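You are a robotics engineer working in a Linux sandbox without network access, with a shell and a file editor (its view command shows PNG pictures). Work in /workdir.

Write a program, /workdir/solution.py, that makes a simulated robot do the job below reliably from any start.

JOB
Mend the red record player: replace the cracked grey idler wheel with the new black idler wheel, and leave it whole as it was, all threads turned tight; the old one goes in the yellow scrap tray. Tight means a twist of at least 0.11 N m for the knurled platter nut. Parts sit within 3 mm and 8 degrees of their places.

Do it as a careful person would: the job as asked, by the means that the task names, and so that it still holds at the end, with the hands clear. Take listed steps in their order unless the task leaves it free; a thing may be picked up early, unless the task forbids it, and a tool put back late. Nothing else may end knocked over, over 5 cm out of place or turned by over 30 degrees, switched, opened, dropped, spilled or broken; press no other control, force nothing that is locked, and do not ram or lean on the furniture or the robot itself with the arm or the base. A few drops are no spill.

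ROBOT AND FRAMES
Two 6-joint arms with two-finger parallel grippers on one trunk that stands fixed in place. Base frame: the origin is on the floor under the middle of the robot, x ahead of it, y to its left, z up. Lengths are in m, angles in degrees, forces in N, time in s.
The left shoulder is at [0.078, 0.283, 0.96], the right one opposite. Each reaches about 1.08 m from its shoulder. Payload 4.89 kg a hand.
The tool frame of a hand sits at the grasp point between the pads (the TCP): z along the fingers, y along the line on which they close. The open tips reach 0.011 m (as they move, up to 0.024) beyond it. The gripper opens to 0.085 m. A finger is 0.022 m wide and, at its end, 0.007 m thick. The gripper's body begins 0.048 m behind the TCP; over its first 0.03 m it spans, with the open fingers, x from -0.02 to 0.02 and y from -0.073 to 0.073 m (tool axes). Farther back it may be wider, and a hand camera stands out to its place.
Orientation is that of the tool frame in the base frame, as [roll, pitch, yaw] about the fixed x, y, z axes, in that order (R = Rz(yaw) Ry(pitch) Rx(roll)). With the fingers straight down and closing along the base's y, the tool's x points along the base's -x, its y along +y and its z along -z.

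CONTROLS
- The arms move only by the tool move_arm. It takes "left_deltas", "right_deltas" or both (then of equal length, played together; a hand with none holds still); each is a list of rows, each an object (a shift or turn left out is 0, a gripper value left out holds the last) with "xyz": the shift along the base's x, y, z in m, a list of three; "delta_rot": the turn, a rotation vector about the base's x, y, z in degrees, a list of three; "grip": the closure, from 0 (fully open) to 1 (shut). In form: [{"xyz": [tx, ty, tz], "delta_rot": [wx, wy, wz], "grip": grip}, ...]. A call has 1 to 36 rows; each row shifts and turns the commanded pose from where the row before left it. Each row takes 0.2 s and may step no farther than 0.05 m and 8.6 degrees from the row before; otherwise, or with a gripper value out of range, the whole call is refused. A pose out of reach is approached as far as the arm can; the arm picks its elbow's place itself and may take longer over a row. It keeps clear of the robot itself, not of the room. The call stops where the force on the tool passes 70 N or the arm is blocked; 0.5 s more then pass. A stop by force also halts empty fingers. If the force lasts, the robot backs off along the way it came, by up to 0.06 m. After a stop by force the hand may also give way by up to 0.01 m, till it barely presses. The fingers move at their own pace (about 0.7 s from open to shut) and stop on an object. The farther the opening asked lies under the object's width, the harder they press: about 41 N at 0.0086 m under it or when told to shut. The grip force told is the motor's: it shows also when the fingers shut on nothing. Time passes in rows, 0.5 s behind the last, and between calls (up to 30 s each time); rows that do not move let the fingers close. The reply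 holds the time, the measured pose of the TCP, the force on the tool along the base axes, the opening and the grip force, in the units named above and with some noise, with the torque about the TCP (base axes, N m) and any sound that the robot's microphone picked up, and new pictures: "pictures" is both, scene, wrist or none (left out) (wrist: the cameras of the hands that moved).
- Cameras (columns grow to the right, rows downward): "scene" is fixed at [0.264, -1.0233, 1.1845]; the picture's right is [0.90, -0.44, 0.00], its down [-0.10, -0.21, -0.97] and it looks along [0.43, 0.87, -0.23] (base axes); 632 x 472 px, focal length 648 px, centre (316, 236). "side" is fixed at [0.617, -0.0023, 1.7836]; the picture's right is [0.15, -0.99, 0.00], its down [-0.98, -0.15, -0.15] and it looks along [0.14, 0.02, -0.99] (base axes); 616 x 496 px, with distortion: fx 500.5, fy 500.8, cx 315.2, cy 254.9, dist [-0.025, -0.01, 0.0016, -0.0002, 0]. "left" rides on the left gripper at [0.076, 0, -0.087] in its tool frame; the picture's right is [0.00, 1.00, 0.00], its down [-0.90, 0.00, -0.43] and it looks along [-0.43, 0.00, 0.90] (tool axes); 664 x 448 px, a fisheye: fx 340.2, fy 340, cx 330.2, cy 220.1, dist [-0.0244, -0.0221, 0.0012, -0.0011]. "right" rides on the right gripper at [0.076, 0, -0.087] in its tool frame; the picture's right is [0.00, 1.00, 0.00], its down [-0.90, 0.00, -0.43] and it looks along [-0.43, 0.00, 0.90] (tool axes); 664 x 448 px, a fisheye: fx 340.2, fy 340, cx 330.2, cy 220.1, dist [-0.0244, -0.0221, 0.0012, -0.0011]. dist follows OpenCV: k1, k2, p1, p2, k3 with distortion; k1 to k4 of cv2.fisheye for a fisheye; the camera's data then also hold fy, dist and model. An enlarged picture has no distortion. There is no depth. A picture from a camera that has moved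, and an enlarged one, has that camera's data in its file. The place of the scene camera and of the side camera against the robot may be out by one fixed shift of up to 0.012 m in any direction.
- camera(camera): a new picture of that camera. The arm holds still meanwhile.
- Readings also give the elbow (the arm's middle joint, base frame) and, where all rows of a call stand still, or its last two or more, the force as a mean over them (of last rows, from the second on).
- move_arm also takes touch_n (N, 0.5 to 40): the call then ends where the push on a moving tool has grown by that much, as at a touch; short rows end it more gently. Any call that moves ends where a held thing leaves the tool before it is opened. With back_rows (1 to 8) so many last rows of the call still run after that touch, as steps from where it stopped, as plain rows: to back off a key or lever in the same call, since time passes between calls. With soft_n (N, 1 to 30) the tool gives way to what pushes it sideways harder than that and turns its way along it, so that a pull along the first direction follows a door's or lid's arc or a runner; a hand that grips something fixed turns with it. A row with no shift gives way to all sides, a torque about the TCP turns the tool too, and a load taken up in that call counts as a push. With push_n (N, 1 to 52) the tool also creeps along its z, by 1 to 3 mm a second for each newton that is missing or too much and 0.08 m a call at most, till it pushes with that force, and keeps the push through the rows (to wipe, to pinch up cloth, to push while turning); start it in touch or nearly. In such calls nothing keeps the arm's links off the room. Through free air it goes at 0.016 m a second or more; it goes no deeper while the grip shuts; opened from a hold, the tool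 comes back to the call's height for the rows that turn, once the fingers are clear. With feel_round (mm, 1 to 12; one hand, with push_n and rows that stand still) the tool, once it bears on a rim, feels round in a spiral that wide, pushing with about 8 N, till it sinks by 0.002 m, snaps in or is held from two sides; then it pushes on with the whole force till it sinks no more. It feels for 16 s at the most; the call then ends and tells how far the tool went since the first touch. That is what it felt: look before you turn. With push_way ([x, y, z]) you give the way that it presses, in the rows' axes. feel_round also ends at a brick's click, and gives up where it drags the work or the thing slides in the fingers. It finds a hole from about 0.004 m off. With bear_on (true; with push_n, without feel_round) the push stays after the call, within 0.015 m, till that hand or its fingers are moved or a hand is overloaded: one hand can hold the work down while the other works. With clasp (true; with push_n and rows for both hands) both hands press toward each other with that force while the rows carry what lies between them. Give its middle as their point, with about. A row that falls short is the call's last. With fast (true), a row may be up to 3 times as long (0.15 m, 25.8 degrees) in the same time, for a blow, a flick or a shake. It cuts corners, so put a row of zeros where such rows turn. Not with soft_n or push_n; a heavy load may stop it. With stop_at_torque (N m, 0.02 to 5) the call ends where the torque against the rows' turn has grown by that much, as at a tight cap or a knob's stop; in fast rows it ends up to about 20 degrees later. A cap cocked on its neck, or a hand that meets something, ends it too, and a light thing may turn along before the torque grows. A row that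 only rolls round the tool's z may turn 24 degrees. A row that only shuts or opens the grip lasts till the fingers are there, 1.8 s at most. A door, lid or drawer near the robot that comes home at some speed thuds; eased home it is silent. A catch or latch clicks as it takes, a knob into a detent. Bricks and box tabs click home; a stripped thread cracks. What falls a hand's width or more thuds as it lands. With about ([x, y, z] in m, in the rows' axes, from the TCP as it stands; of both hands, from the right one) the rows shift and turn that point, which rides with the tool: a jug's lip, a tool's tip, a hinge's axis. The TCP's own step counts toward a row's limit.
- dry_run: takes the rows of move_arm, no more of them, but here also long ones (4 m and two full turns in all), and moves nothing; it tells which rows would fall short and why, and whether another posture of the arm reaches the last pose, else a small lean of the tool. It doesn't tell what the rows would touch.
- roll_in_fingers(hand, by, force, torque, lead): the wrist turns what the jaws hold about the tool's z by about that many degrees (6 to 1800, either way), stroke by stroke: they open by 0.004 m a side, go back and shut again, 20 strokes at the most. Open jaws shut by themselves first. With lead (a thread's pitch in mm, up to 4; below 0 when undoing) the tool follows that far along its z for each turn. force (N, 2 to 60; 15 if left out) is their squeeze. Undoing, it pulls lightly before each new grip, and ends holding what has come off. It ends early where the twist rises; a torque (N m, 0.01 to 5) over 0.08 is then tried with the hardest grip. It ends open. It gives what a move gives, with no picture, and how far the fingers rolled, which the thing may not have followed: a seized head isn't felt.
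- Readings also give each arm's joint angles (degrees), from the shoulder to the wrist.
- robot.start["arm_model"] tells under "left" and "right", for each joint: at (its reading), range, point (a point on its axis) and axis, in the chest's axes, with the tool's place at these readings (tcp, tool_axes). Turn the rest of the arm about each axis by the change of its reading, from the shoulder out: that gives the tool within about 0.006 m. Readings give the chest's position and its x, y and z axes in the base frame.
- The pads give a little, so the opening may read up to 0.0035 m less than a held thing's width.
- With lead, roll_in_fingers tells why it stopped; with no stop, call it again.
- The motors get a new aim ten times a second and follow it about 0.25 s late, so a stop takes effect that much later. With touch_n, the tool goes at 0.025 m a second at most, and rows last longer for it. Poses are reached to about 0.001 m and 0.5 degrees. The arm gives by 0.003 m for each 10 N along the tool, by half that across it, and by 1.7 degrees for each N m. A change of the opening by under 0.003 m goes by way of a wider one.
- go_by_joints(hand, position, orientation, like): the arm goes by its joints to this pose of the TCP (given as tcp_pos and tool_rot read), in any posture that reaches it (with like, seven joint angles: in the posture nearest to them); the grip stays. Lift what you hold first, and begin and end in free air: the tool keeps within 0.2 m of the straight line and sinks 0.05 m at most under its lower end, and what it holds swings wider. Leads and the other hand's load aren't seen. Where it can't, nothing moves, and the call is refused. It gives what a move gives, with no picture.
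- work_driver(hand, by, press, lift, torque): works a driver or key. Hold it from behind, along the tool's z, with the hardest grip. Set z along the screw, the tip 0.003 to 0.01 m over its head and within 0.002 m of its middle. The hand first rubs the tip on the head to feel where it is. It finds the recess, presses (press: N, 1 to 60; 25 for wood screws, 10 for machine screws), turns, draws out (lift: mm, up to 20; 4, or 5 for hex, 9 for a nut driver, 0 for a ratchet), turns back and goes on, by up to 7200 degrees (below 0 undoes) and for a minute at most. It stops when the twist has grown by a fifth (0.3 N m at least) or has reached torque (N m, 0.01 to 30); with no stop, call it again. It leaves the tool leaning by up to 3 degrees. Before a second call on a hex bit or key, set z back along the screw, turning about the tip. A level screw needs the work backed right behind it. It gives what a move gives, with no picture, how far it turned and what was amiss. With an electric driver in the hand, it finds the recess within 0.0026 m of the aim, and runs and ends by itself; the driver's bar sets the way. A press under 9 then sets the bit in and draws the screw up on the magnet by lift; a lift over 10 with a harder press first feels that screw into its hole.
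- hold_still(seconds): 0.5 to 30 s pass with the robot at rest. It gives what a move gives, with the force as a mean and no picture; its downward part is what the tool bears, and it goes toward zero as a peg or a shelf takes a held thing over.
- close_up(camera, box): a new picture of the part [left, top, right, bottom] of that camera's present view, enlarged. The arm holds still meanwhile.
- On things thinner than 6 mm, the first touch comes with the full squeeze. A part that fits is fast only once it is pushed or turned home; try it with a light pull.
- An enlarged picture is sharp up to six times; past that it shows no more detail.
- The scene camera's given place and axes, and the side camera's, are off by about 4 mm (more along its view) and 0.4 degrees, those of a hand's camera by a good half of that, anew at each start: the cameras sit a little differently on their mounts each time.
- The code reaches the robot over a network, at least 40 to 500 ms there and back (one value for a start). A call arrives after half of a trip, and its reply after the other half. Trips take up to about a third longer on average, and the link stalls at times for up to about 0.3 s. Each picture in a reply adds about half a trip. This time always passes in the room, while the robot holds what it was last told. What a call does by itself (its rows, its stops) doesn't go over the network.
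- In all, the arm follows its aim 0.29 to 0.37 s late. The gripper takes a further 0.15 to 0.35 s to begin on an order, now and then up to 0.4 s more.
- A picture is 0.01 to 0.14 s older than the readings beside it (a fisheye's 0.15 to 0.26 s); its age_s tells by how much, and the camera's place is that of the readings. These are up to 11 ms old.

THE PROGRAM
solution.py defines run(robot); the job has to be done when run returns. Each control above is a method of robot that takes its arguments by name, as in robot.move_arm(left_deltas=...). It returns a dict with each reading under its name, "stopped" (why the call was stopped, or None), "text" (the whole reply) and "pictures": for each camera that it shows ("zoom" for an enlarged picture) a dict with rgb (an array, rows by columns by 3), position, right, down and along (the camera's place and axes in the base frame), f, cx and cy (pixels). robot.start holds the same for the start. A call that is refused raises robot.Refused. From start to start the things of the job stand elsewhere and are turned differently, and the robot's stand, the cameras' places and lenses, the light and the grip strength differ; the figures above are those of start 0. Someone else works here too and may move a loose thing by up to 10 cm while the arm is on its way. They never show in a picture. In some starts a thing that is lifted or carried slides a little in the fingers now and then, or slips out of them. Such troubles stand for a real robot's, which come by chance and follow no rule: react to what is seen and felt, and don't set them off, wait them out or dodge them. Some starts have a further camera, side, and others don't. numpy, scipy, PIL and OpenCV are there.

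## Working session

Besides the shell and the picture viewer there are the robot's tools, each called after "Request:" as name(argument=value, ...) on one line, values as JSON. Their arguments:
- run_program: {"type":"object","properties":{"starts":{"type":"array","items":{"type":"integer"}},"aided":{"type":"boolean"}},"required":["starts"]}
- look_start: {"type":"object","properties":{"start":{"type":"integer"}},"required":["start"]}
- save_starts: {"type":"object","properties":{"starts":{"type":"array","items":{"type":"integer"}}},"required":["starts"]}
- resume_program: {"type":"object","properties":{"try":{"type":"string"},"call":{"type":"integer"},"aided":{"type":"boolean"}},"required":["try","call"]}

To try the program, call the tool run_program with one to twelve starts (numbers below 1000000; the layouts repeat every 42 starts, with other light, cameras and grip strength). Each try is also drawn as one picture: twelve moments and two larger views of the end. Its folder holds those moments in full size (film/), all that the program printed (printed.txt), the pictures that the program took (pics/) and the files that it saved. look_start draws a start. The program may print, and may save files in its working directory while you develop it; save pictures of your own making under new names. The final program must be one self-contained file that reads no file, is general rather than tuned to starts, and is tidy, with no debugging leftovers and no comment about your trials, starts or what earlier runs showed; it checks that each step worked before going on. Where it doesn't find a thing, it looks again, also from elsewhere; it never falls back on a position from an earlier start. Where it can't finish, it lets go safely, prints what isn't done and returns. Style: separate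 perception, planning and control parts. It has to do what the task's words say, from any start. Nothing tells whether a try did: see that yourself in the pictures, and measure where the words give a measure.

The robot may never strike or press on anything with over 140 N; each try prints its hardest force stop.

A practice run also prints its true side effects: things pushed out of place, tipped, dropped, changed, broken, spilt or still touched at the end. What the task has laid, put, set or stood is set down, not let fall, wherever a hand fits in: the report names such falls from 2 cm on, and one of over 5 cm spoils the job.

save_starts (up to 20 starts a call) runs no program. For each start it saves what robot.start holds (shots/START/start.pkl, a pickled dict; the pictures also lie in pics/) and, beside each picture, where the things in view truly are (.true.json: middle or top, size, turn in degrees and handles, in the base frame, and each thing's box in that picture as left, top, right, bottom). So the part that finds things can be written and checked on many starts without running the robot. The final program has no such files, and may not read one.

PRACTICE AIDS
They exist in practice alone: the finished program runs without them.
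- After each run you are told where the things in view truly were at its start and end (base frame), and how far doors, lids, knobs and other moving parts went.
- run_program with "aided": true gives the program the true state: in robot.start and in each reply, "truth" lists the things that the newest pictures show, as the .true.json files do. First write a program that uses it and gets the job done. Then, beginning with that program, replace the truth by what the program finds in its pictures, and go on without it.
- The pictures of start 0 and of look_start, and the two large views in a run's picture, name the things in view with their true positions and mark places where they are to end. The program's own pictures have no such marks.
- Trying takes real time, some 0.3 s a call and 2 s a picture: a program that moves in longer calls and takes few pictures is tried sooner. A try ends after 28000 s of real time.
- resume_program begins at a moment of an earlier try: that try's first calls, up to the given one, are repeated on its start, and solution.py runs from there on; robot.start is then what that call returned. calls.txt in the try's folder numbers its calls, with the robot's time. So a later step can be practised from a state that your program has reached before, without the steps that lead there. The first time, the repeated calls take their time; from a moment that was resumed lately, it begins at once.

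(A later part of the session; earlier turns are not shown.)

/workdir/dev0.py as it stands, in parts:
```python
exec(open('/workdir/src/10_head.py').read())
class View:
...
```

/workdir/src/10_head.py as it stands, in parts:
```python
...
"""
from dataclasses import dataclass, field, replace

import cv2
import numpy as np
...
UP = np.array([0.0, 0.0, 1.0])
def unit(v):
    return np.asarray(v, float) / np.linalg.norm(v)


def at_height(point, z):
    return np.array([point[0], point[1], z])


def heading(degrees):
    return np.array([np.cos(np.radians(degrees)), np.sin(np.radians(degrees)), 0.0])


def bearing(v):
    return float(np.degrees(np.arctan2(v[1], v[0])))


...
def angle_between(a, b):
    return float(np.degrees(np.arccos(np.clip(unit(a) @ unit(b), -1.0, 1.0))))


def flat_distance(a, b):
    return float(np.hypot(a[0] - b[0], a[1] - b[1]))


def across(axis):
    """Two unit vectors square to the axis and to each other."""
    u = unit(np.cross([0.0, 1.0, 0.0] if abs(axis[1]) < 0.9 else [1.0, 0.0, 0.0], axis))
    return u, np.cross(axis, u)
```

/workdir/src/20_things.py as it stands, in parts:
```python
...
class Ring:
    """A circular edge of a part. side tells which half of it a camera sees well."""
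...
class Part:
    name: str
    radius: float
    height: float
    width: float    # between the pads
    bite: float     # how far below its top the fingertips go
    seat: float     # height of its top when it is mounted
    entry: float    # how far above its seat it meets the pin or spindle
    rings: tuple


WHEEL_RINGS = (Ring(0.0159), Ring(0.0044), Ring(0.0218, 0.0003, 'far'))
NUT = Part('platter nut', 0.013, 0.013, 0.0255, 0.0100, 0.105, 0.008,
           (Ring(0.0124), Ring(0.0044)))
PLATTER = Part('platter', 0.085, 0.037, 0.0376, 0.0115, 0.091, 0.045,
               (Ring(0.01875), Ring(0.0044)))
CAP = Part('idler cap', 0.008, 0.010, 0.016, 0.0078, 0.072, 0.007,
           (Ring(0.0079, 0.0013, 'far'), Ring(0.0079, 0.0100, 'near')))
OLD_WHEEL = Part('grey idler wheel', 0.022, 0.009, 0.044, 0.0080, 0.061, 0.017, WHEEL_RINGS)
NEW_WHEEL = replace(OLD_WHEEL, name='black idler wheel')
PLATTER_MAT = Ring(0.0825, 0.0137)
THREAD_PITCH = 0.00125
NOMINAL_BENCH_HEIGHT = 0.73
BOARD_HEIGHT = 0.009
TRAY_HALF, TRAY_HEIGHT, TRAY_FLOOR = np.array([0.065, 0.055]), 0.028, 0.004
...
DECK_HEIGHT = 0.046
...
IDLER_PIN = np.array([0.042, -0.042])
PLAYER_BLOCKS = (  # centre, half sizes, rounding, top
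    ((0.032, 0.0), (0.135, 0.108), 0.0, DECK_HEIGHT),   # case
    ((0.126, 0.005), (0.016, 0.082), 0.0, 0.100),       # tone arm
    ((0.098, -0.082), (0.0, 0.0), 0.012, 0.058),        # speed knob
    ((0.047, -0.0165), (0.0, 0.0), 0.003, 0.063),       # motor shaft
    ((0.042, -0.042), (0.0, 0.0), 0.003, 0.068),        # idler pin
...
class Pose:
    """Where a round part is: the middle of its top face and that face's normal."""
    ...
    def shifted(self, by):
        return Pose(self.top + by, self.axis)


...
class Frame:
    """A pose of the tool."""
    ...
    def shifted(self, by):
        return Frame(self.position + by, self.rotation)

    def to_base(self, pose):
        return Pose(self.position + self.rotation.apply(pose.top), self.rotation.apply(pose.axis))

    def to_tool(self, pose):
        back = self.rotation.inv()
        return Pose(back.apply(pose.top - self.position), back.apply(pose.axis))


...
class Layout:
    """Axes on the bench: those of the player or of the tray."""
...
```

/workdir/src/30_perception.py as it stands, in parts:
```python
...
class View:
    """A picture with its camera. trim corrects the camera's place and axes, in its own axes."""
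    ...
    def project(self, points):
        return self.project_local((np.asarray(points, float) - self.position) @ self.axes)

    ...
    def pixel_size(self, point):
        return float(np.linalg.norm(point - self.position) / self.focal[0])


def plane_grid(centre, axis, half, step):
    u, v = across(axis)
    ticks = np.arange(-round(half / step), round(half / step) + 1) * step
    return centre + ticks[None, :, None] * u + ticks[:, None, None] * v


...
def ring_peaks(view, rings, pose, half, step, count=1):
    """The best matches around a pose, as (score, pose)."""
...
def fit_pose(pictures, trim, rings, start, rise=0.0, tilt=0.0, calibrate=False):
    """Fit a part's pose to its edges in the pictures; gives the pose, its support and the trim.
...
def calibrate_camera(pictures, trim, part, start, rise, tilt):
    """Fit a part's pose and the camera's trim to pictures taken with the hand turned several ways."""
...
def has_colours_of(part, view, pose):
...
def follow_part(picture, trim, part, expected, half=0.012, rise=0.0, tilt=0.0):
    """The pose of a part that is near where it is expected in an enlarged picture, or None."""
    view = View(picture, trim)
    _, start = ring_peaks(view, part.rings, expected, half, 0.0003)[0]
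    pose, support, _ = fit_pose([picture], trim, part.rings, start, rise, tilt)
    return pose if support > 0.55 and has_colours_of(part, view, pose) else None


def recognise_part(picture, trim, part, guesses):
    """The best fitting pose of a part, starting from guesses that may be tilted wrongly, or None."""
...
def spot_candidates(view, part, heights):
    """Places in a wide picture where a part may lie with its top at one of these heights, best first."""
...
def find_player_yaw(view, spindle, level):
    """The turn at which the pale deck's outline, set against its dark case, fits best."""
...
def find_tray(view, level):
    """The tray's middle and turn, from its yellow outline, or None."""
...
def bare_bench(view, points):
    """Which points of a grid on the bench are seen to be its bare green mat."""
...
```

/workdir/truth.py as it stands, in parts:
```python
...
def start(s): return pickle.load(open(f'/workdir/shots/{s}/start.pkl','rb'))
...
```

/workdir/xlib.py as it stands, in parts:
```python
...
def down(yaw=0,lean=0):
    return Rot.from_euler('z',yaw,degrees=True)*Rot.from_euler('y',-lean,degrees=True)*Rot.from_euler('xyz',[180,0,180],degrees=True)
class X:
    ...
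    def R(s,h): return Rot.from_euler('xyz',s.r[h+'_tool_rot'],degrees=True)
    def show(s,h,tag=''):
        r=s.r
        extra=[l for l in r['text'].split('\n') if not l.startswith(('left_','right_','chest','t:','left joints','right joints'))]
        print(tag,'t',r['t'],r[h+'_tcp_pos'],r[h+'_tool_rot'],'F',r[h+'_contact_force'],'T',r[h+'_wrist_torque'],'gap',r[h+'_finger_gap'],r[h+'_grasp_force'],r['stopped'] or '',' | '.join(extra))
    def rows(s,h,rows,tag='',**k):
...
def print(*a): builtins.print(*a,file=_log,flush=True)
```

```bash
cd /workdir; cat > t_fine.py <<'EOF'
import time,pickle
for f in('10_head','20_things','30_perception'): exec(open(f'/workdir/src/{f}.py').read())
np.set_printoptions(precision=2,suppress=True,linewidth=200)
S=pickle.load(open('runs/014_start0/shots.pkl','rb'))
print([(i,s['name']) for i,s in enumerate(S)])
t0=time.time()
nut=[S[i]['pic'] for i in (8,9,10)]
p,sup,trim=calibrate_camera(nut,np.zeros(6),NUT,Pose(np.array(S[8]['P'])),0.002,1.0)
print('nut',p.top*1000,p.tilt,sup,trim*1000,time.time()-t0)
for s in S:
    part={'cap':CAP,'nut':NUT,'hub':PLATTER,'wheel':NEW_WHEEL}.get(s['name'])
    if not part: continue
    t0=time.time()
    P=np.array(s['P']); 
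    if part is CAP: P[2]=0.802
    tr=trim if part is not NEW_WHEEL else np.zeros(6)
    v=View(s['pic'],tr); sc,st=ring_peaks(v,part.rings,Pose(P),0.012,0.0003)[0]
    p,sup,_=fit_pose([s['pic']],tr,part.rings,st)
    p2,sup2,_=fit_pose([s['pic']],tr,part.rings,st,0.004,8)
    print(s['name'],round(sc,2),p.top*1000,round(sup,2),has_colours_of(part,v,p),'| free',p2.top*1000,round(p2.tilt,1),round(sup2,2),round(time.time()-t0,2))
w=[s['pic'] for s in S if s['name']=='wheel']
t0=time.time()
p,sup,trim=calibrate_camera(w,np.zeros(6),NEW_WHEEL,Pose(np.array([0.94,-0.222,0.739])),0.004,8.0)
print('wheel',p.top*1000,p.tilt,sup,trim*1000,time.time()-t0)
EOF
python t_fine.py
```

```text
[(0, 'cap'), (1, 'cap'), (2, 'cap'), (3, 'cap'), (4, 'spindle'), (5, 'spindle'), (6, 'spindle'), (7, 'nut'), (8, 'nut'), (9, 'nut'), (10, 'nut'), (11, 'hub'), (12, 'platter'), (13, 'hub'), (14, 'platter'), (15, 'hub'), (16, 'platter'), (17, 'hub'), (18, 'platter'), (19, 'wheel'), (20, 'wheel'), (21, 'wheel'), (22, 'wheel')]
nut [659.7  398.55 742.8 ] 0.5314012876516374 0.7911030885436565 [-1.44  1.98 -1.1   0.79 -1.44 -0.77] 0.3320441246032715
cap 0.94 [793.44 162.43 802.  ] 1.0 True | free [793.9  162.45 801.06] 0.3 0.98 0.06
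cap 0.98 [793.78 162.27 802.  ] 1.0 True | free [793.79 161.87 801.1 ] 0.8 1.0 0.06
cap 0.97 [793.8 162.1 802. ] 1.0 True | free [793.52 162.1  801.31] 0.6 1.0 0.06
cap 0.98 [793.85 162.1  802.  ] 1.0 True | free [793.55 162.12 801.28] 0.6 1.0 0.05
nut 0.59 [658.25 398.62 743.  ] 0.63 True | free [660.89 396.39 745.99] 0.6 0.66 0.09
nut 0.69 [659.71 398.65 743.  ] 0.89 True | free [659.75 398.87 743.41] 1.3 0.86 0.07
nut 0.69 [659.81 398.58 743.  ] 0.87 True | free [659.71 398.55 742.8 ] 0.7 0.84 0.07
nut 0.77 [659.63 398.56 743.  ] 0.79 True | free [659.28 398.55 743.85] 0.8 0.77 0.09
hub 0.95 [799.97 499.27 767.  ] 0.86 True | free [800.73 499.32 765.67] 1.1 0.99 0.07
hub 0.93 [800.37 499.17 767.  ] 0.92 True | free [800.26 498.5  765.8 ] 0.2 0.98 0.07
hub 0.94 [800.54 498.71 767.  ] 0.99 True | free [800.37 498.64 766.69] 0.8 0.98 0.06
hub 0.96 [800.   499.05 767.  ] 0.96 True | free [800.5  499.1  765.84] 1.2 0.99 0.08
wheel 0.74 [ 938.27 -224.88  739.  ] 0.76 True | free [ 938.14 -224.82  739.17] 1.1 0.77 0.15
wheel 0.78 [ 938.13 -220.35  739.  ] 0.8 True | free [ 938.22 -219.92  739.54] 0.6 0.88 0.15
wheel 0.79 [ 941.05 -219.6   739.  ] 0.74 True | free [ 941.86 -219.53  740.2 ] 0.3 0.86 0.16
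wheel 0.8 [ 938.38 -224.76  739.  ] 0.81 True | free [ 938.38 -224.73  738.93] 1.0 0.8 0.15
wheel [ 940.06 -222.31  739.9 ] 0.6490221415295531 0.6700530210003357 [2.31 2.25 0.68 1.96 0.56 0.12] 0.552680253982544
```

```bash
cd /workdir; for r in 012 013; do echo == $r; sed -n '/^def run/,$p' runs/${r}_start0/solution.py; cut -c1-230 runs/${r}_start0/log.txt | grep -v '^     T' | head -42; done; cat runs/*/log.txt | grep -o 'gap [0-9.]* [0-9.]* .*' | cut -d' ' -f4- | sed 's/[0-9.]\+/N/g' | sort | uniq -c | sort -rn | cut -c1-260 | head -20
```

```text
== 012
def run(robot):
    x=X(robot); h='left'
    R=down(0); C=np.array([0.661,0.399,0]); S=np.array([0.798,0.222,0])
    x.by(h,[0,0,0.05],n=2)
    x.go(h,C+[0,0,0.88],R,grip=0.45); x.go(h,C+[0,0,0.77],R); x.go(h,C+[0,0,0.755],R,step=0.01); x.fine(h,C+[0,0,0.755],R); x.grip(h,1)
    x.by(h,[0,0,0.125],n=8); x.go(h,S+[0,0,0.88],R,step=0.03); x.go(h,S+[0,0,0.86],R); x.fine(h,S+[0,0,0.86],R)
    x.by(h,[0,0,-0.015],n=15,touch_n=4)
    z=robot.close_up(camera='scene',box=[260,230,320,275]); x.tr(z,('nut',))
    x.rows(h,[{}]*5,push_n=5)
    z=robot.close_up(camera='scene',box=[260,230,320,275]); x.tr(z,('nut',))
    x.rows(h,[{'delta_rot':[0,0,8]}]*15,push_n=5)
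    z=robot.close_up(camera='scene',box=[260,230,320,275]); x.tr(z,('nut',))
    x.rows(h,[{'delta_rot':[0,0,-8]}]*30,push_n=5,stop_at_torque=0.1)
    z=robot.close_up(camera='scene',box=[260,230,320,275]); x.tr(z,('nut',))
    x.grip(h,0.55)
    x.by(h,[0,0,0],w=(0,0,120),n=6)
    for i in range(3):
        x.r=robot.roll_in_fingers(hand=h,by=720,force=20,lead=1.25,torque=0.16); x.show(h,'roll')
        z=robot.close_up(camera='scene',box=[260,230,320,275]); x.tr(z,('nut','platter'))
        if x.r['stopped']: break
by[0, 0, 0.05](0, 0, 0) t 463.9 [0.799, 0.222, 0.8858] [-179.9, -0.1, 179.6] F [0.7, 0.2, -0.4] T [0.01, 0.02, 0.01] gap 0.0642 0.1  
go[0.661 0.399 0.88 ] t 465.9 [0.6611, 0.3995, 0.8822] [-180.0, 0.4, -179.9] F [0.5, -0.2, 0.3] T [0.02, -0.02, 0.03] gap 0.0466 0.0  
go[0.661 0.399 0.77 ] t 467.4 [0.6605, 0.3993, 0.7699] [179.9, -0.1, -179.9] F [0.2, 0.1, 0.4] T [-0.02, 0.04, 0.0] gap 0.0466 0.1  
go[0.661 0.399 0.755] t 468.6 [0.661, 0.3983, 0.7543] [179.9, -0.1, -179.9] F [-0.4, -0.5, -1.0] T [-0.04, 0.01, 0.02] gap 0.0466 0.0  
fine3 t 473.5 [0.6611, 0.3981, 0.7544] [179.9, 0.0, -179.9] F [-0.6, 0.4, -0.2] T [-0.05, 0.0, -0.01] gap 0.0466 0.0  
grip1.00 t 475.2 [0.6601, 0.3983, 0.7543] [-179.9, -0.1, 179.9] F [-0.5, -0.6, 0.7] T [-0.02, 0.01, 0.01] gap 0.0249 41.0  
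by[0, 0, 0.125](0, 0, 0) t 477.6 [0.6597, 0.3981, 0.879] [-179.9, -0.1, 179.9] F [0.6, -0.3, 0.0] T [0.04, 0.01, 0.02] gap 0.0249 41.6  
go[0.798 0.222 0.88 ] t 480.1 [0.7988, 0.2223, 0.881] [-179.8, 0.1, 179.9] F [-0.2, 0.3, 0.7] T [-0.01, 0.02, -0.03] gap 0.0249 40.8  
go[0.798 0.222 0.86 ] t 481.1 [0.7982, 0.2215, 0.8593] [-179.8, 0.2, 179.9] F [0.3, -0.1, 0.0] T [-0.01, 0.01, 0.04] gap 0.0249 41.4  
fine3 t 486.1 [0.798, 0.2218, 0.8594] [180.0, -0.3, 179.9] F [-0.1, 0.2, 0.0] T [0.0, 0.01, -0.02] gap 0.0249 40.7  
by[0, 0, -0.015](0, 0, 0) t 488.3 [0.7972, 0.2215, 0.8539] [180.0, -0.3, 179.9] F [-0.4, -0.5, 0.4] T [-0.01, 0.04, -0.02] gap 0.0249 40.7 stopped in row 7 (left hand): the force on the tool changed by as much as was asked; the co
 t 490.6 [0.7972, 0.2215, 0.8539] [180.0, -0.2, 179.9] F [-1.3, 0.4, 4.0] T [0.0, 0.01, 0.02] gap 0.0249 41.1  
 t 494.8 [0.7974, 0.2215, 0.8493] [-179.8, 0.0, -60.6] F [0.1, 0.6, 4.3] T [0.03, 0.04, -0.48] gap 0.0256 40.9  
 t 502.0 [0.7976, 0.2218, 0.8485] [180.0, 0.1, 60.1] F [0.2, 0.2, 4.8] T [-0.01, 0.02, 0.01] gap 0.0256 41.0  
grip0.55 t 504.2 [0.7976, 0.2218, 0.8485] [-179.9, 0.1, 60.2] F [-0.3, -0.1, 0.2] T [0.01, 0.0, 0.02] gap 0.038 0.0  
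by[0, 0, 0](0, 0, 120) t 506.3 [0.7975, 0.2216, 0.8473] [179.9, 0.2, -180.0] F [-0.1, -0.4, 0.2] T [-0.01, 0.04, 0.0] gap 0.038 0.0  
roll t 558.4 [0.7975, 0.2217, 0.845] [179.6, 0.5, 179.5] F [0.6, -0.3, 0.5] T [-0.01, 0.0, 0.01] gap 0.0384 0.0  fingers rolled: 720.0 | strokes: 6
roll t 625.5 [0.7977, 0.221, 0.8449] [179.5, 0.2, 111.2] F [0.6, -0.3, -0.4] T [0.0, 0.01, -0.01] gap 0.0384 0.0  fingers rolled: 688.0 | strokes: 9
roll t 675.0 [0.7979, 0.221, 0.8452] [179.7, 0.6, 118.6] F [0.2, 0.0, -0.4] T [0.04, 0.01, 0.02] gap 0.0384 0.0 the twist at the wrist rose to the torque asked for fingers rolled: 472.0 | strokes: 7 | stopped: the twist at the wri
== 013
def run(robot):
    x=X(robot); h='left'
    R=down(0); S=np.array([0.798,0.222,0])
    x.go(h,S+[0,0,0.848],down(60)); x.fine(h,S+[0,0,0.848],down(60)); x.grip(h,1)
    for i in range(12):
        x.rows(h,[{'delta_rot':[0,0,-4]},{},{},{},{}])
        if i%3==2: z=robot.close_up(camera='scene',box=[260,230,320,275]); x.tr(z,('nut',))
    x.hold(h,1); x.hold(h,1); x.hold(h,1)
    x.grip(h,0.55); x.grip(h,1)
    for i in range(12):
        x.rows(h,[{'delta_rot':[0,0,5]},{},{},{},{}])
        if i%3==2: z=robot.close_up(camera='scene',box=[260,230,320,275]); x.tr(z,('nut',))
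    x.rows(h,[{'delta_rot':[0,0,-4]}]*30,stop_at_torque=0.15)
    x.hold(h,1); z=robot.close_up(camera='scene',box=[260,230,320,275]); x.tr(z,('nut',))
    x.rows(h,[{'delta_rot':[0,0,-4]}]*30,stop_at_torque=0.15)
    x.hold(h,1); z=robot.close_up(camera='scene',box=[260,230,320,275]); x.tr(z,('nut',))
go[0.798 0.222 0.848] t 679.0 [0.7987, 0.2227, 0.8488] [-179.9, 0.1, -120.1] F [0.2, 0.2, 0.2] T [0.02, 0.0, 0.02] gap 0.0382 0.0  
fine3 t 684.0 [0.7982, 0.2219, 0.8477] [-179.9, 0.1, -119.7] F [-0.9, -0.1, -0.1] T [0.0, 0.0, 0.02] gap 0.0382 0.0  
grip1.00 t 685.6 [0.7978, 0.2221, 0.8478] [180.0, 0.1, -120.2] F [-1.7, 0.4, 0.4] T [0.03, 0.04, 0.02] gap 0.0262 40.8  
 t 687.5 [0.7979, 0.2221, 0.8478] [-180.0, 0.0, -123.7] F [1.0, -0.6, 0.4] T [0.04, 0.0, 0.18] gap 0.0262 40.9  
 t 689.3 [0.7979, 0.2221, 0.8478] [-180.0, 0.0, -127.7] F [0.4, 0.5, -0.2] T [-0.02, -0.03, 0.12] gap 0.0262 40.4  
 t 691.1 [0.7979, 0.2222, 0.8478] [-179.9, 0.1, -131.6] F [-0.3, 0.8, 0.8] T [-0.06, -0.07, 0.19] gap 0.0262 41.2  
 t 693.4 [0.798, 0.2221, 0.8478] [180.0, -0.1, -135.8] F [0.0, -0.4, 0.5] T [-0.07, -0.05, 0.13] gap 0.0259 40.4  
 t 695.2 [0.798, 0.2221, 0.8478] [-179.9, -0.1, -140.1] F [0.3, -0.3, -0.1] T [0.0, 0.02, 0.0] gap 0.0253 41.4  
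 t 697.1 [0.7981, 0.2221, 0.8478] [180.0, -0.1, -143.8] F [0.0, 0.0, 0.1] T [0.01, -0.03, 0.23] gap 0.0248 40.7  
 t 699.3 [0.7982, 0.2222, 0.8477] [-180.0, -0.1, -147.3] F [0.4, 0.8, 0.0] T [-0.01, -0.01, 0.48] gap 0.0248 40.5  
 t 701.2 [0.7978, 0.2218, 0.8477] [179.9, 0.0, -151.0] F [-0.2, 1.7, 2.1] T [0.08, -0.05, 0.51] gap 0.0255 41.0  
 t 703.1 [0.7975, 0.2215, 0.8475] [179.9, 0.0, -155.1] F [-1.5, 0.9, 1.7] T [0.0, 0.02, 0.42] gap 0.0256 40.7  
 t 705.3 [0.7973, 0.2214, 0.8474] [179.7, 0.0, -159.4] F [0.5, 0.0, 0.8] T [0.05, -0.02, 0.38] gap 0.0261 40.8  
 t 707.1 [0.7973, 0.2215, 0.8473] [-180.0, 0.1, -163.5] F [-0.1, -0.8, 0.3] T [0.09, 0.02, 0.31] gap 0.0261 41.0  
 t 709.0 [0.7974, 0.2216, 0.8473] [-179.9, 0.1, -167.6] F [0.6, -0.2, 0.8] T [-0.07, -0.03, 0.19] gap 0.0261 41.0  
hold t 711.1 [0.7974, 0.2216, 0.8473] [-179.7, 0.1, -167.9] F [-0.5, 0.6, 0.3] T [-0.2, -0.05, 0.09] gap 0.0261 40.8  
hold t 712.8 [0.7974, 0.2216, 0.8473] [-179.7, 0.1, -168.0] F [-0.3, 0.8, 0.6] T [-0.17, -0.04, -0.01] gap 0.0261 40.9  
hold t 714.6 [0.7974, 0.2216, 0.8473] [-179.8, 0.1, -168.0] F [-0.7, 0.4, 0.4] T [-0.18, -0.05, -0.06] gap 0.0261 41.1  
grip0.55 t 716.6 [0.7974, 0.2216, 0.8472] [-179.8, 0.1, -168.0] F [-0.5, -0.2, -0.9] T [-0.04, 0.0, 0.0] gap 0.0389 0.0  
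grip1.00 t 718.2 [0.7974, 0.2216, 0.8473] [-179.8, 0.1, -168.0] F [-0.2, 0.4, 0.0] T [0.01, 0.01, 0.03] gap 0.0261 40.9  
 t 720.1 [0.7974, 0.2216, 0.8474] [-179.8, 0.1, -163.5] F [0.7, -0.4, -0.4] T [0.02, -0.02, -0.15] gap 0.0261 41.1  
 t 722.0 [0.7974, 0.2216, 0.8474] [-179.8, 0.1, -158.4] F [-0.7, -0.6, -0.2] T [-0.04, -0.01, -0.12] gap 0.0261 40.7  
 t 723.8 [0.7974, 0.2215, 0.8474] [-179.8, 0.1, -153.2] F [-0.5, 0.2, 0.3] T [0.0, -0.03, -0.1] gap 0.0261 41.3  
 t 726.0 [0.7974, 0.2215, 0.8474] [-179.8, 0.1, -148.1] F [-0.2, 0.2, -0.8] T [0.0, 0.01, -0.07] gap 0.0261 40.7  
 t 727.8 [0.7974, 0.2215, 0.8474] [-179.8, 0.1, -143.0] F [-0.4, -1.1, 0.6] T [-0.01, 0.01, -0.04] gap 0.0261 40.9  
 t 729.6 [0.7974, 0.2215, 0.8474] [-179.8, 0.1, -138.0] F [-0.1, 0.0, -0.2] T [0.01, -0.02, -0.01] gap 0.0261 40.7  
 t 731.8 [0.7974, 0.2215, 0.8475] [-179.8, 0.1, -133.1] F [0.7, 0.3, -0.6] T [-0.01, 0.02, -0.03] gap 0.0261 40.6  
 t 733.7 [0.7974, 0.2214, 0.8475] [-179.8, 0.1, -128.1] F [0.3, -1.0, 0.2] T [0.02, 0.0, -0.01] gap 0.0261 41.2  
 t 735.5 [0.7974, 0.2214, 0.8475] [-179.8, 0.1, -123.3] F [-0.3, 0.8, -1.1] T [0.01, 0.02, -0.02] gap 0.0261 40.6  
 t 737.7 [0.7975, 0.2214, 0.8475] [-179.8, 0.1, -118.2] F [-0.2, -0.3, -0.4] T [0.0, 0.0, 0.03] gap 0.0261 40.8  
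 t 739.6 [0.7975, 0.2214, 0.8475] [-179.8, 0.1, -113.0] F [0.1, 0.1, 0.1] T [-0.01, -0.02, 0.0] gap 0.0261 40.2  
 t 741.4 [0.7975, 0.2214, 0.8475] [-179.9, 0.1, -108.1] F [-3.3, 1.3, 0.3] T [-0.04, -0.01, -0.02] gap 0.0261 40.7  
 t 745.8 [0.7974, 0.2216, 0.8474] [-179.8, 0.1, -157.1] F [1.2, 0.1, -0.4] T [0.0, 0.0, -0.13] gap 0.0261 40.5 stopped in row 13 (left hand): the torque grew by the amount asked; the commanded pose is now the measured one stopped 
hold t 747.5 [0.7974, 0.2216, 0.8474] [-179.8, 0.1, -156.9] F [0.2, -0.6, 0.1] T [0.03, 0.03, -0.14] gap 0.0261 40.4  
 t 749.4 [0.7974, 0.2216, 0.8474] [-179.8, 0.1, -159.9] F [0.0, -0.1, 1.0] T [0.04, -0.03, -0.17] gap 0.0261 41.1 stopped in row 3 (left hand): the torque grew by the amount asked; the commanded pose is now the measured one stoppe
hold t 751.1 [0.7974, 0.2216, 0.8474] [-179.8, 0.1, -159.8] F [-0.7, 0.2, -0.4] T [0.01, 0.02, -0.14] gap 0.0261 41.1  
    159  
      9  left hand out of reach, approached as far as the arm can: row N (row N: joint N at its end (N is at the shoulder); short by N m and N degrees)
      6 stopped in row N (left hand): the force on the tool changed by as much as was asked; the commanded pose now lies on the row's line, as far along as the tool got stopped in row N (left hand): the force on the tool changed by as much as was asked; the co
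      2 stopped in row N (left hand): the torque grew by the amount asked; the commanded pose is now the measured one stopped in row N (left hand): the torque grew by the amount asked; the commanded pose is now the measured one
      2  fingers rolled: N | strokes: N
      1 the twist at the wrist rose to the torque asked for fingers rolled: N | strokes: N | stopped: the twist at the wrist rose to the torque asked for
      1  right hand out of reach, approached as far as the arm can: row N (row N: joint N at its end (N is at the shoulder); short by N m and N degrees)
      1  heard: snap
      1  heard: pop
```

```bash
cd /workdir; cat > e.py <<'EOF'
def run(robot):
    x=X(robot); h='left'; rng=np.random.default_rng(0)
    def mv(rows): x.r=robot.move_arm(left_deltas=[{'xyz':list(map(float,r))} for r in rows])
    def go(P,R):
        d=P-x.p(h); w=(R*x.R(h).inv()).as_rotvec(degrees=True); n=int(max(np.linalg.norm(d)/0.03,np.linalg.norm(w)/8))+1
        x.r=robot.move_arm(left_deltas=[{'xyz':list(d/n),'delta_rot':list(w/n)}]*n)
    for method in 'ABCD':
      print('method',method)
      for k in range(6):
        P=np.array([0.78+0.1*rng.random(),0.15+0.2*rng.random(),0.89]); R=down(rng.uniform(-50,40))
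        go(P+[0,0,0.02],R); out=[]
        if method=='A':
            go(P,R)
            for i in range(4):
                e=P-x.p(h); out.append(e*1000); mv([e*0.7,[0,0,0]])
        if method=='B':
            go(P,R)
            for i in range(3):
                e=P-x.p(h); out.append(e*1000); d=np.array([1,1,0.5])*0.001
                seq=np.array([0,3,-2.2,1.5,-1,0.5,0,0])[:,None]*d; rows=np.diff(seq,axis=0); rows[0]+=e*(i>0)
                mv(rows)
        if method=='C':
            for i in range(4):
                e=P-x.p(h); out.append(e*1000); dz=e[2]-[0.010,0.006,0.003,0][i]
                mv([[e[0]/4,e[1]/4,dz/4]]*4)
        if method=='D':
            go(P,R)
            for i in range(3):
                e=P-x.p(h); out.append(e*1000)
                seq=np.array([[0,0,0]]+[[r*np.cos(a),r*np.sin(a),0] for r,a in zip(np.linspace(0.0025,0,11),np.arange(11)*np.pi/2)])
                rows=np.diff(seq,axis=0); rows[0]+=e*(i>0); mv(rows)
        out.append((P-x.p(h))*1000)
        mv([[0,0,-0.001]]*8); out.append((P-x.p(h))*1000); mv([[0,0,-0.001]]*8); out.append((P-x.p(h))*1000)
        print(' | '.join('%4.1f %4.1f %4.1f'%tuple(o) for o in out), 'tilt',np.round((x.R(h)*R.inv()).as_rotvec(degrees=True),1))
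EOF
cat xlib.py e.py > solution.py
```

```text
(no output)
```

Request:
run_program(starts=[0])

```text
start 0: the program ran to its end; ended at 353 s after 174 calls; force stops 0; side effects: none; picture: runs/015_start0/film.png
truly, at the start (base frame, m): red record player middle [0.819, 0.198, 0.78], turned -48.0 degrees; black idler wheel middle [0.94, -0.222, 0.734], turned -83.0 degrees; record platter middle [0.798, 0.222, 0.802], turned -48.0 degrees; knurled platter nut middle [0.798, 0.222, 0.828], turned -48.0 degrees; player scrap top [0.696, -0.094, 0.734], turned -92.0 degrees; yellow scrap tray middle [0.696, -0.094, 0.744], turned -92.0 degrees; new spares board middle [0.841, -0.071, 0.734], turned -88.0 degrees
truly, at the end (base frame, m): red record player middle [0.819, 0.198, 0.78], turned -48.0 degrees; black idler wheel middle [0.94, -0.222, 0.734], turned -83.0 degrees; record platter middle [0.798, 0.222, 0.802], turned -48.0 degrees; knurled platter nut middle [0.798, 0.222, 0.828], turned -48.0 degrees; player scrap top [0.696, -0.094, 0.734], turned -92.0 degrees; yellow scrap tray middle [0.696, -0.094, 0.744], turned -92.0 degrees; red t-shirt middle [1.096, 0.423, 0.76], its own corners (two of the hem, then the upper outer ends) [[1.064, 0.412, 0.739], [1.09, 0.405, 0.731], [1.154, 0.337, 0.731], [1.069, 0.523, 0.732]], the middle of its top edge [1.14, 0.44, 0.732], 21% lying open; new spares board middle [0.841, -0.071, 0.734], turned -88.0 degrees; record player leaflet middle [1.141, 0.094, 0.863], turned -90.0 degrees
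```

```bash
cd /workdir; cat $(ls -d runs/* | tail -1)/log.txt; tail -2 $(ls -d runs/* | tail -1)/calls.txt | cut -c1-200
```

```text
method A
 1.2  2.0  1.9 | -0.6  0.5 -0.1 |  0.1 -0.0 -0.2 |  0.1 -0.0 -0.1 |  0.1 -0.0 -0.1 |  0.5  0.2  7.4 |  0.2  0.3 16.5 tilt [-0.1  0.   0.1]
-0.3 -0.5  1.4 |  0.5  0.5  0.9 | -0.5  0.9 -0.4 | -0.5  0.8 -0.4 |  0.2 -0.6 -0.3 |  0.5 -0.8  7.0 |  1.2 -0.9 14.5 tilt [0.3 0.2 0.1]
 0.6 -0.6 -0.6 | -0.5 -0.3 -0.1 | -0.0  0.6  0.9 | -0.2  0.6 -0.3 |  0.4 -0.7  1.0 |  0.3 -0.8  8.5 | -0.4 -0.5 15.8 tilt [ 0.1 -0.  -0.3]
 0.1  0.7  0.0 | -0.3 -0.5  0.1 |  0.9 -0.5 -1.0 | -0.1 -0.2  0.2 | -0.1 -0.2  0.2 | -0.1 -0.3  8.2 | -0.4  0.1 16.4 tilt [-0.2  0.1  0.3]
-0.3 -0.9 -1.5 |  0.2  0.0  0.0 |  0.0 -0.1 -1.1 |  0.0 -0.1  0.1 |  0.0 -0.1  0.0 | -0.3  1.6  7.9 |  0.4  1.1 16.5 tilt [ 0.2 -0.3 -0.2]
 1.2 -0.4 -0.2 |  0.1  0.0  0.0 |  0.1 -0.1 -0.1 |  0.3  0.0  0.9 |  0.3  0.0  0.9 | -1.2 -0.2  8.4 | -0.2 -0.7 16.6 tilt [0.  0.2 0.1]
method B
 0.7 -1.2 -0.6 |  0.9  0.0 -1.6 | -0.5  0.1 -0.1 |  0.1 -0.2 -0.3 | -0.1  0.2  8.1 | -0.2  0.2 15.9 tilt [-0.3  0.2 -0.1]
-0.5  0.7 -0.8 | -1.3 -0.5 -1.9 | -0.9  1.1  0.2 |  1.4 -0.6  0.9 |  1.2 -0.6  7.1 |  1.0 -0.7 15.4 tilt [ 0.3  0.1 -0. ]
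 0.8  0.7  0.2 | -0.7 -0.5 -1.4 |  0.2  0.7  0.3 |  1.4  0.1 -0.7 |  1.4  0.1  8.1 |  0.6  0.2 15.9 tilt [ 0.2 -0.1 -0.2]
-1.6  0.2 -1.1 | -0.0  1.1  0.2 |  0.4  0.0 -0.4 | -1.2 -0.7  0.3 | -0.5 -1.2  7.9 | -1.3 -0.5 15.6 tilt [ 0.4  0.2 -0.2]
 0.2 -0.0 -1.1 | -0.9 -0.1 -1.3 |  0.3 -1.2  0.1 |  0.7  1.2  0.1 | -0.4 -0.4  7.9 | -0.9  1.0 16.4 tilt [ 0.2 -0.1  0.1]
 0.0 -0.0 -0.6 | -1.1  0.8 -1.8 |  0.0 -0.9  0.1 |  0.2 -0.0 -0.1 | -0.2  0.4  8.4 | -0.2  0.5 15.7 tilt [-0.4 -0.2  0.3]
method C
 1.1 -0.8 -18.9 | -0.7  1.3  9.2 |  1.1 -0.9  5.7 | -0.8  0.2  3.8 |  0.2 -0.4 -1.3 | -0.5  1.4  6.4 |  0.2  1.3 14.6 tilt [ 0.1  0.2 -0.2]
-0.2 -1.4 -19.4 | -0.4  1.0  8.7 |  0.3 -1.0  6.9 |  0.2 -0.9  2.8 |  0.6  0.4  0.0 |  0.4  0.1  8.5 | -0.2  0.5 15.8 tilt [-0.2  0.1  0.1]
 0.7 -0.4 -19.4 | -0.7  0.1  9.7 |  0.0 -0.4  6.1 |  0.1  0.7  2.4 | -0.4 -0.2  0.4 |  0.1  0.6  8.0 |  0.3  0.4 16.4 tilt [ 0.3 -0.2 -0. ]
-0.4 -0.4 -19.3 |  0.4  0.6  9.9 | -0.3 -0.4  4.6 |  0.4  0.6  2.8 | -0.6 -0.6  0.7 | -0.4 -0.4  8.7 | -0.1 -0.6 17.0 tilt [-0.1 -0.1 -0.3]
-0.3 -1.7 -22.7 |  0.7  1.3 11.3 | -0.1  0.4  7.1 | -1.5 -0.2  3.1 |  1.0 -0.3  0.0 |  0.6 -0.3  8.9 |  0.6 -0.2 16.3 tilt [0.1 0.1 0.3]
 0.2 -1.3 -20.1 | -0.4  0.3  9.6 |  0.0  1.1  6.2 |  0.3 -1.2  2.9 | -0.5  0.3  0.7 | -0.4  0.5  8.3 | -0.3  0.4 17.1 tilt [ 0.1 -0.1  0. ]
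method D
-0.1 -0.7 -0.7 | -0.3 -2.5 -2.4 | -0.1  0.2  2.2 |  0.3  0.2 -1.1 |  0.7  0.2  6.2 |  0.5  0.4 14.3 tilt [-0.3  0.2 -0. ]
 0.0  0.1 -0.3 | -0.2 -1.0  0.3 |  0.2  0.0  0.0 |  0.2  0.7 -0.1 | -0.9 -0.2  8.1 | -0.2  0.0 16.9 tilt [ 0.2 -0.2 -0.2]
-0.0  0.7  0.5 | -0.0  1.4 -1.3 | -0.0 -0.7  1.2 | -0.7 -0.1  0.1 |  0.5  0.1  8.0 |  0.2  0.3 15.6 tilt [0. 0. 0.]
 1.5 -0.4 -1.5 |  0.0  0.6  0.0 |  0.5 -0.7 -0.8 |  0.1  0.2  1.2 |  0.3  0.6  8.6 |  0.8  0.5 16.6 tilt [ 0.   0.  -0.1]
-0.5  0.3  0.0 | -1.6 -1.3 -0.3 |  0.3  1.0 -0.1 | -0.1 -0.1  0.1 |  0.4 -0.5  7.4 |  0.4 -0.5 15.3 tilt [-0.1  0.  -0.1]
 0.9  0.0 -0.4 | -0.1  1.3 -0.4 |  0.1 -0.8  0.6 |  0.3 -0.3  0.1 | -0.5  0.3  8.4 | -0.4  0.3 16.5 tilt [-0.2  0.3  0.2]
173 350.5 s move_arm
174 352.9 s move_arm
```

```bash
cd /workdir; cat > src/40_planning.py <<'EOF'


# =============================================================================
# Planning
# =============================================================================

ARM_BASE = {'left': np.array([0.06, 0.42, 0.96]), 'right': np.array([0.06, -0.42, 0.96])}
ARM_OFFSET = {'left': 0.134, 'right': -0.134}
ARM_STRETCH, WRIST_LINK, WRIST_TO_TCP, WRIST_ROLL = 0.8126, 0.100, 0.242, 165.0
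FULL_OPENING, FINGER_HALF_WIDTH, FINGER_ROOM = 0.085, 0.011, 0.014
FINGERS_DOWN = Rotation.from_euler('xyz', [180, 0, 180], degrees=True)
CAMERA_PLACE = np.array([0.076, 0.0, -0.087])
CLEAR_SIGHT = unit([-0.2, 0.0, 1.0])
HOVER = 0.035
GRID_STEP = 0.004


def swing(axis):
    """The shortest turn that takes the vertical to this axis."""
    return Rotation.from_rotvec(np.cross(UP, axis) / np.sinc(angle_between(UP, axis) / 180))


def tool_rotation(yaw, axis=UP):
    """Fingers pointing against the axis; at a yaw of 0 they close along the base's y."""
    return swing(axis) * Rotation.from_euler('z', yaw, degrees=True) * FINGERS_DOWN


def yaw_and_axis(rotation):
    axis = -rotation.apply(UP)
    return bearing((swing(axis).inv() * rotation).apply([-1.0, 0.0, 0.0])), axis


def leaning(direction, degrees):
    """The vertical, tipped back so that fingers set against it point out along the direction."""
    return UP * np.cos(np.radians(degrees)) - heading(direction) * np.sin(np.radians(degrees))


def frames_between(start, goal, shares):
    """Poses on the way between two; the yaw never passes the back, where the wrist has its stop."""
    (yaw0, axis0), (yaw1, axis1) = yaw_and_axis(start.rotation), yaw_and_axis(goal.rotation)
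    return [Frame(start.position + share * (goal.position - start.position),
                  tool_rotation(yaw0 + share * (yaw1 - yaw0), unit(axis0 + share * (axis1 - axis0))))
            for share in shares]


def backed_off(frame, distance=HOVER):
    return frame.shifted(-distance * frame.rotation.apply(UP))


def outward(side, point):
    return bearing(point - ARM_BASE[side])


def reaches(side, frame, spare=0.0):
    yaw, axis = yaw_and_axis(frame.rotation)
    wrist = frame.position + WRIST_TO_TCP * axis - ARM_BASE[side]
    radial = np.sqrt(max(wrist[:2] @ wrist[:2] - ARM_OFFSET[side] ** 2, 0.01))
    plane = bearing(wrist) + np.degrees(np.arctan2(ARM_OFFSET[side], radial))
    link = unit(np.cross(heading(plane + 90), axis))
    stretch = np.linalg.norm(radial * heading(plane) + wrist[2] * UP - WRIST_LINK * link)
    return stretch <= ARM_STRETCH - spare and abs(yaw - plane) <= WRIST_ROLL


def tip_reach(gap):
    """How far the fingertips stand beyond the TCP at an opening."""
    return float(np.sqrt(0.0575 ** 2 - (gap / 2 - 0.0055) ** 2)) - 0.033


def fingertip_points(gap):
    return np.array([(x * FINGER_HALF_WIDTH, side * (gap / 2 + y), tip_reach(gap))
                     for x in (-1, -0.5, 0, 0.5, 1) for y in (0.0, 0.007) for side in (-1, 1)])


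def hand_points(gap):
    """The low corners of fingers, knuckles, palm and camera, in the tool's axes."""
    sections = ((0.014, gap / 2 + 0.020, tip_reach(gap) - 0.036), (0.020, gap / 2 + 0.031, -0.048))
    upper = [(i * x, side * y, z) for x, y, z in sections for i in (-1, 0, 1) for side in (-1, 1)]
    camera = [(0.092, y, -0.079) for y in (-0.018, 0.0, 0.018)]
    return np.vstack([fingertip_points(gap), upper, camera])


def underside_points(part, pose):
    u, v = across(pose.axis)
    ticks = np.linspace(-1, 1, 9)
    return np.array([pose.top - part.height * pose.axis + part.radius * (a * u + b * v)
                     for a in ticks for b in ticks if np.hypot(a, b) < 1.05])


def top_above_support(part, axis):
    """How high the middle of a part's top is over the surface that its lowest edge rests on."""
    return part.height * axis[2] + part.radius * np.hypot(axis[0], axis[1])


def planned_hold(part, lean=0.0):
    """A part's pose in the tool's axes when it is taken with the fingers leaning so far."""
    turn = Rotation.from_euler('y', lean, degrees=True)
    inset = np.interp(lean, (0, 20), (FINGER_HALF_WIDTH, 0.005))
    low_corner = np.array([FINGER_HALF_WIDTH, 0.0, tip_reach(part.width)])
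    return Pose(low_corner - turn.apply([inset, 0.0, part.bite]), turn.apply(-UP))


def frame_for(hold, pose, yaw):
    """The pose of the tool that brings a held part to a pose."""
    rotation = tool_rotation(yaw, pose.axis) * swing(-hold.axis).inv()
    return Frame(pose.top - rotation.apply(hold.top), rotation)


class Bench:
    """What is known about the bench and the things on it."""

    def __init__(self):
        self.level = NOMINAL_BENCH_HEIGHT
        self.grid = plane_grid(np.array([0.85, 0.1, self.level]), UP, 0.7, GRID_STEP)
        self.bare = np.zeros(self.grid.shape[:2], bool)
        self.player = self.tray = None
        self.places = {}
        self.last_seen = {}

    @property
    def work_yaw(self):
        """The hand's yaw at which the fingers pass between the idler wheel and its neighbours."""
        return self.player.yaw % 180 - 90

    def seat(self, part):
        return Pose(self.player.point((0.0, 0.0) if part in (NUT, PLATTER) else IDLER_PIN, self.level + part.seat))

    def is_on_seat(self, part, pose):
        seat = self.seat(part)
        return flat_distance(pose.top, seat.top) < 0.005 and pose.top[2] > seat.top[2] - 0.004

    def is_in_tray(self, point):
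        return bool(np.all(np.abs(self.tray.local(point)) < TRAY_HALF))

    def forget(self, part, where):
        self.places.pop(part, None)
        self.last_seen[part] = where

    def is_bare(self, points):
        cells = np.round((points[:, :2] - self.grid[0, 0, :2]) / GRID_STEP).astype(int)
        return self.bare[tuple(np.clip(cells, 0, len(self.bare) - 1).T[::-1])]

    def rule_out(self, point, radius):
        self.bare &= np.linalg.norm(self.grid[..., :2] - point[:2], axis=-1) > radius

    def surface(self, points, margin=0.0, without=None):
        """The height of the highest known thing within the margin of each point."""
        def within(offsets, half, rounding):
            return np.linalg.norm(np.maximum(np.abs(offsets) - half, 0.0), axis=-1) <= rounding + margin

        shapes = []
        if self.player:
            local = self.player.local(points)
            shapes += [(within(local - centre, half, rounding), self.level + top)
                       for centre, half, rounding, top in PLAYER_BLOCKS]
        if self.tray:
            local = self.tray.local(points)
            walls = np.any(np.abs(local) > TRAY_HALF - TRAY_FLOOR - margin, axis=-1)
            shapes.append((within(local, TRAY_HALF, 0.0), self.level + np.where(walls, TRAY_HEIGHT, TRAY_FLOOR)))
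        for part, pose in self.places.items():
            if part is not without:
                offsets = points[..., :2] - pose.top[:2]
                shoulder = PLATTER_MAT.depth if part is PLATTER else 0.0
                shapes += [(within(offsets, 0.0, part.width / 2), pose.top[2]),
                           (within(offsets, 0.0, part.radius), pose.top[2] - shoulder)]
        return np.max([np.full(points.shape[:-1], self.level), *(inside * top for inside, top in shapes)], axis=0)

    def clearance(self, frame, tool_points, margin, without=None):
        points = frame.position + frame.rotation.apply(tool_points)
        return float(np.min(points[:, 2] - self.surface(points, margin, without)))

    def free_spots(self, radius, near):
        """Places with bare bench for this radius around, nearest first."""
        free = self.bare & (self.surface(self.grid) <= self.level)
        room = cv2.distanceTransform(free.astype(np.uint8), cv2.DIST_L2, 5) * GRID_STEP
        spots = self.grid[::3, ::3][room[::3, ::3] >= radius]
        return spots[np.argsort(np.linalg.norm(spots[:, :2] - near[:2], axis=1))]

    def resting(self, part, seen, camera):
        """A seen pose, moved along the line of sight onto the surface that it lies on."""
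        pose = seen if seen.tilt > 5 else Pose(seen.top)
        lift = top_above_support(part, pose.axis)
        supports = [self.level, self.level + BOARD_HEIGHT, self.seat(part).top[2] - lift,
                    *self.surface(underside_points(part, pose), without=part)]
        z = min(supports, key=lambda support: abs(support + lift - pose.top[2])) + lift
        if abs(z - pose.top[2]) > 0.005:
            return pose
        return Pose(camera + (pose.top - camera) * (z - camera[2]) / (pose.top[2] - camera[2]), pose.axis)


def plan_route(bench, start, goal, tool_points):
    """Waypoints that lead up, over and down, no higher than the things on the way ask for."""
    frames = frames_between(start, goal, np.linspace(0, 1, 40))
    height = max(frame.position[2] - bench.clearance(frame, tool_points, 0.015) for frame in frames) + 0.010
    height = max(height, *(frame.position[2] - Bench.clearance(bench, frame, tool_points, 0.0) + 2 * BOARD_HEIGHT
                           for frame in (start, goal) if frame.position[2] < bench.level + 0.06), 0.0)
    rise, fall = (height - frame.position[2] for frame in (start, goal))
    return [*([start.shifted(rise * UP)] if rise > 0.002 else []),
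            *([goal.shifted(fall * UP)] if fall > 0.002 else []), goal]


def plan_view(side, target, distance):
    """A pose of the tool from which its camera sees the target clear of the fingers, or None."""
    yaw = outward(side, target)
    for lean in range(0, 45, 5):
        rotation = tool_rotation(yaw, leaning(yaw, lean))
        frame = Frame(target - rotation.apply(CAMERA_PLACE + distance * CLEAR_SIGHT), rotation)
        if reaches(side, frame, 0.01):
            return frame
    return None


def plan_grasp(bench, side, part, pose, leans, best_yaw):
    """The most upright pose of the tool that takes a part without meeting anything else, or None."""
    gap = part.width + FINGER_ROOM
    points = np.vstack([hand_points(gap), hand_points(part.width)])
    on_bench = pose.tilt < 5 and pose.top[2] < bench.level + part.height + 0.004
    options = []
    for lean in leans:
        for turn in range(-120, 121, 10):
            frame = frame_for(planned_hold(part, lean), pose, best_yaw + turn)
            if not (reaches(side, frame) and reaches(side, backed_off(frame))):
                continue
            overlap = max(0.0, -bench.clearance(frame, points, 0.003, without=part))
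            tips = frame.position + frame.rotation.apply(fingertip_points(gap))
            clutter = 1 - bench.is_bare(tips).mean() if on_bench else 0.0
            slant = angle_between(yaw_and_axis(frame.rotation)[1], UP)
            if overlap < 0.004 and slant < 50:
                options.append((0.5 * slant + 0.5 * lean + 0.1 * abs(turn) + 10000 * overlap + 120 * clutter, frame))
    return min(options, key=lambda option: option[0])[1] if options else None


def plan_parking(bench, side, part, hold, near):
    """A pose of the tool that stands a held part on free bench where the left hand can take it, or None."""
    points = hand_points(part.width + FINGER_ROOM)
    spare = 0.02 if side == 'left' else 0.005

    def works(side, frame):
        return (reaches(side, frame, spare) and reaches(side, frame.shifted(0.08 * UP), spare)
                and bench.clearance(frame, points, 0.010) > -0.002)

    for spot in bench.free_spots(max(part.radius, 0.022) + 0.022, near):
        pose = Pose(at_height(spot, bench.level + part.height))
        if works('left', frame_for(planned_hold(part), pose, bench.work_yaw)):
            frame = frame_for(hold, pose, bench.work_yaw if side == 'left' else outward(side, spot))
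            if works(side, frame):
                return frame
    return None


def plan_fetch(bench, part, pose):
    """A grasp for the right hand with which it can also set the part down for the left one, or None."""
    leans = [0, 10, 20, 30, 38]
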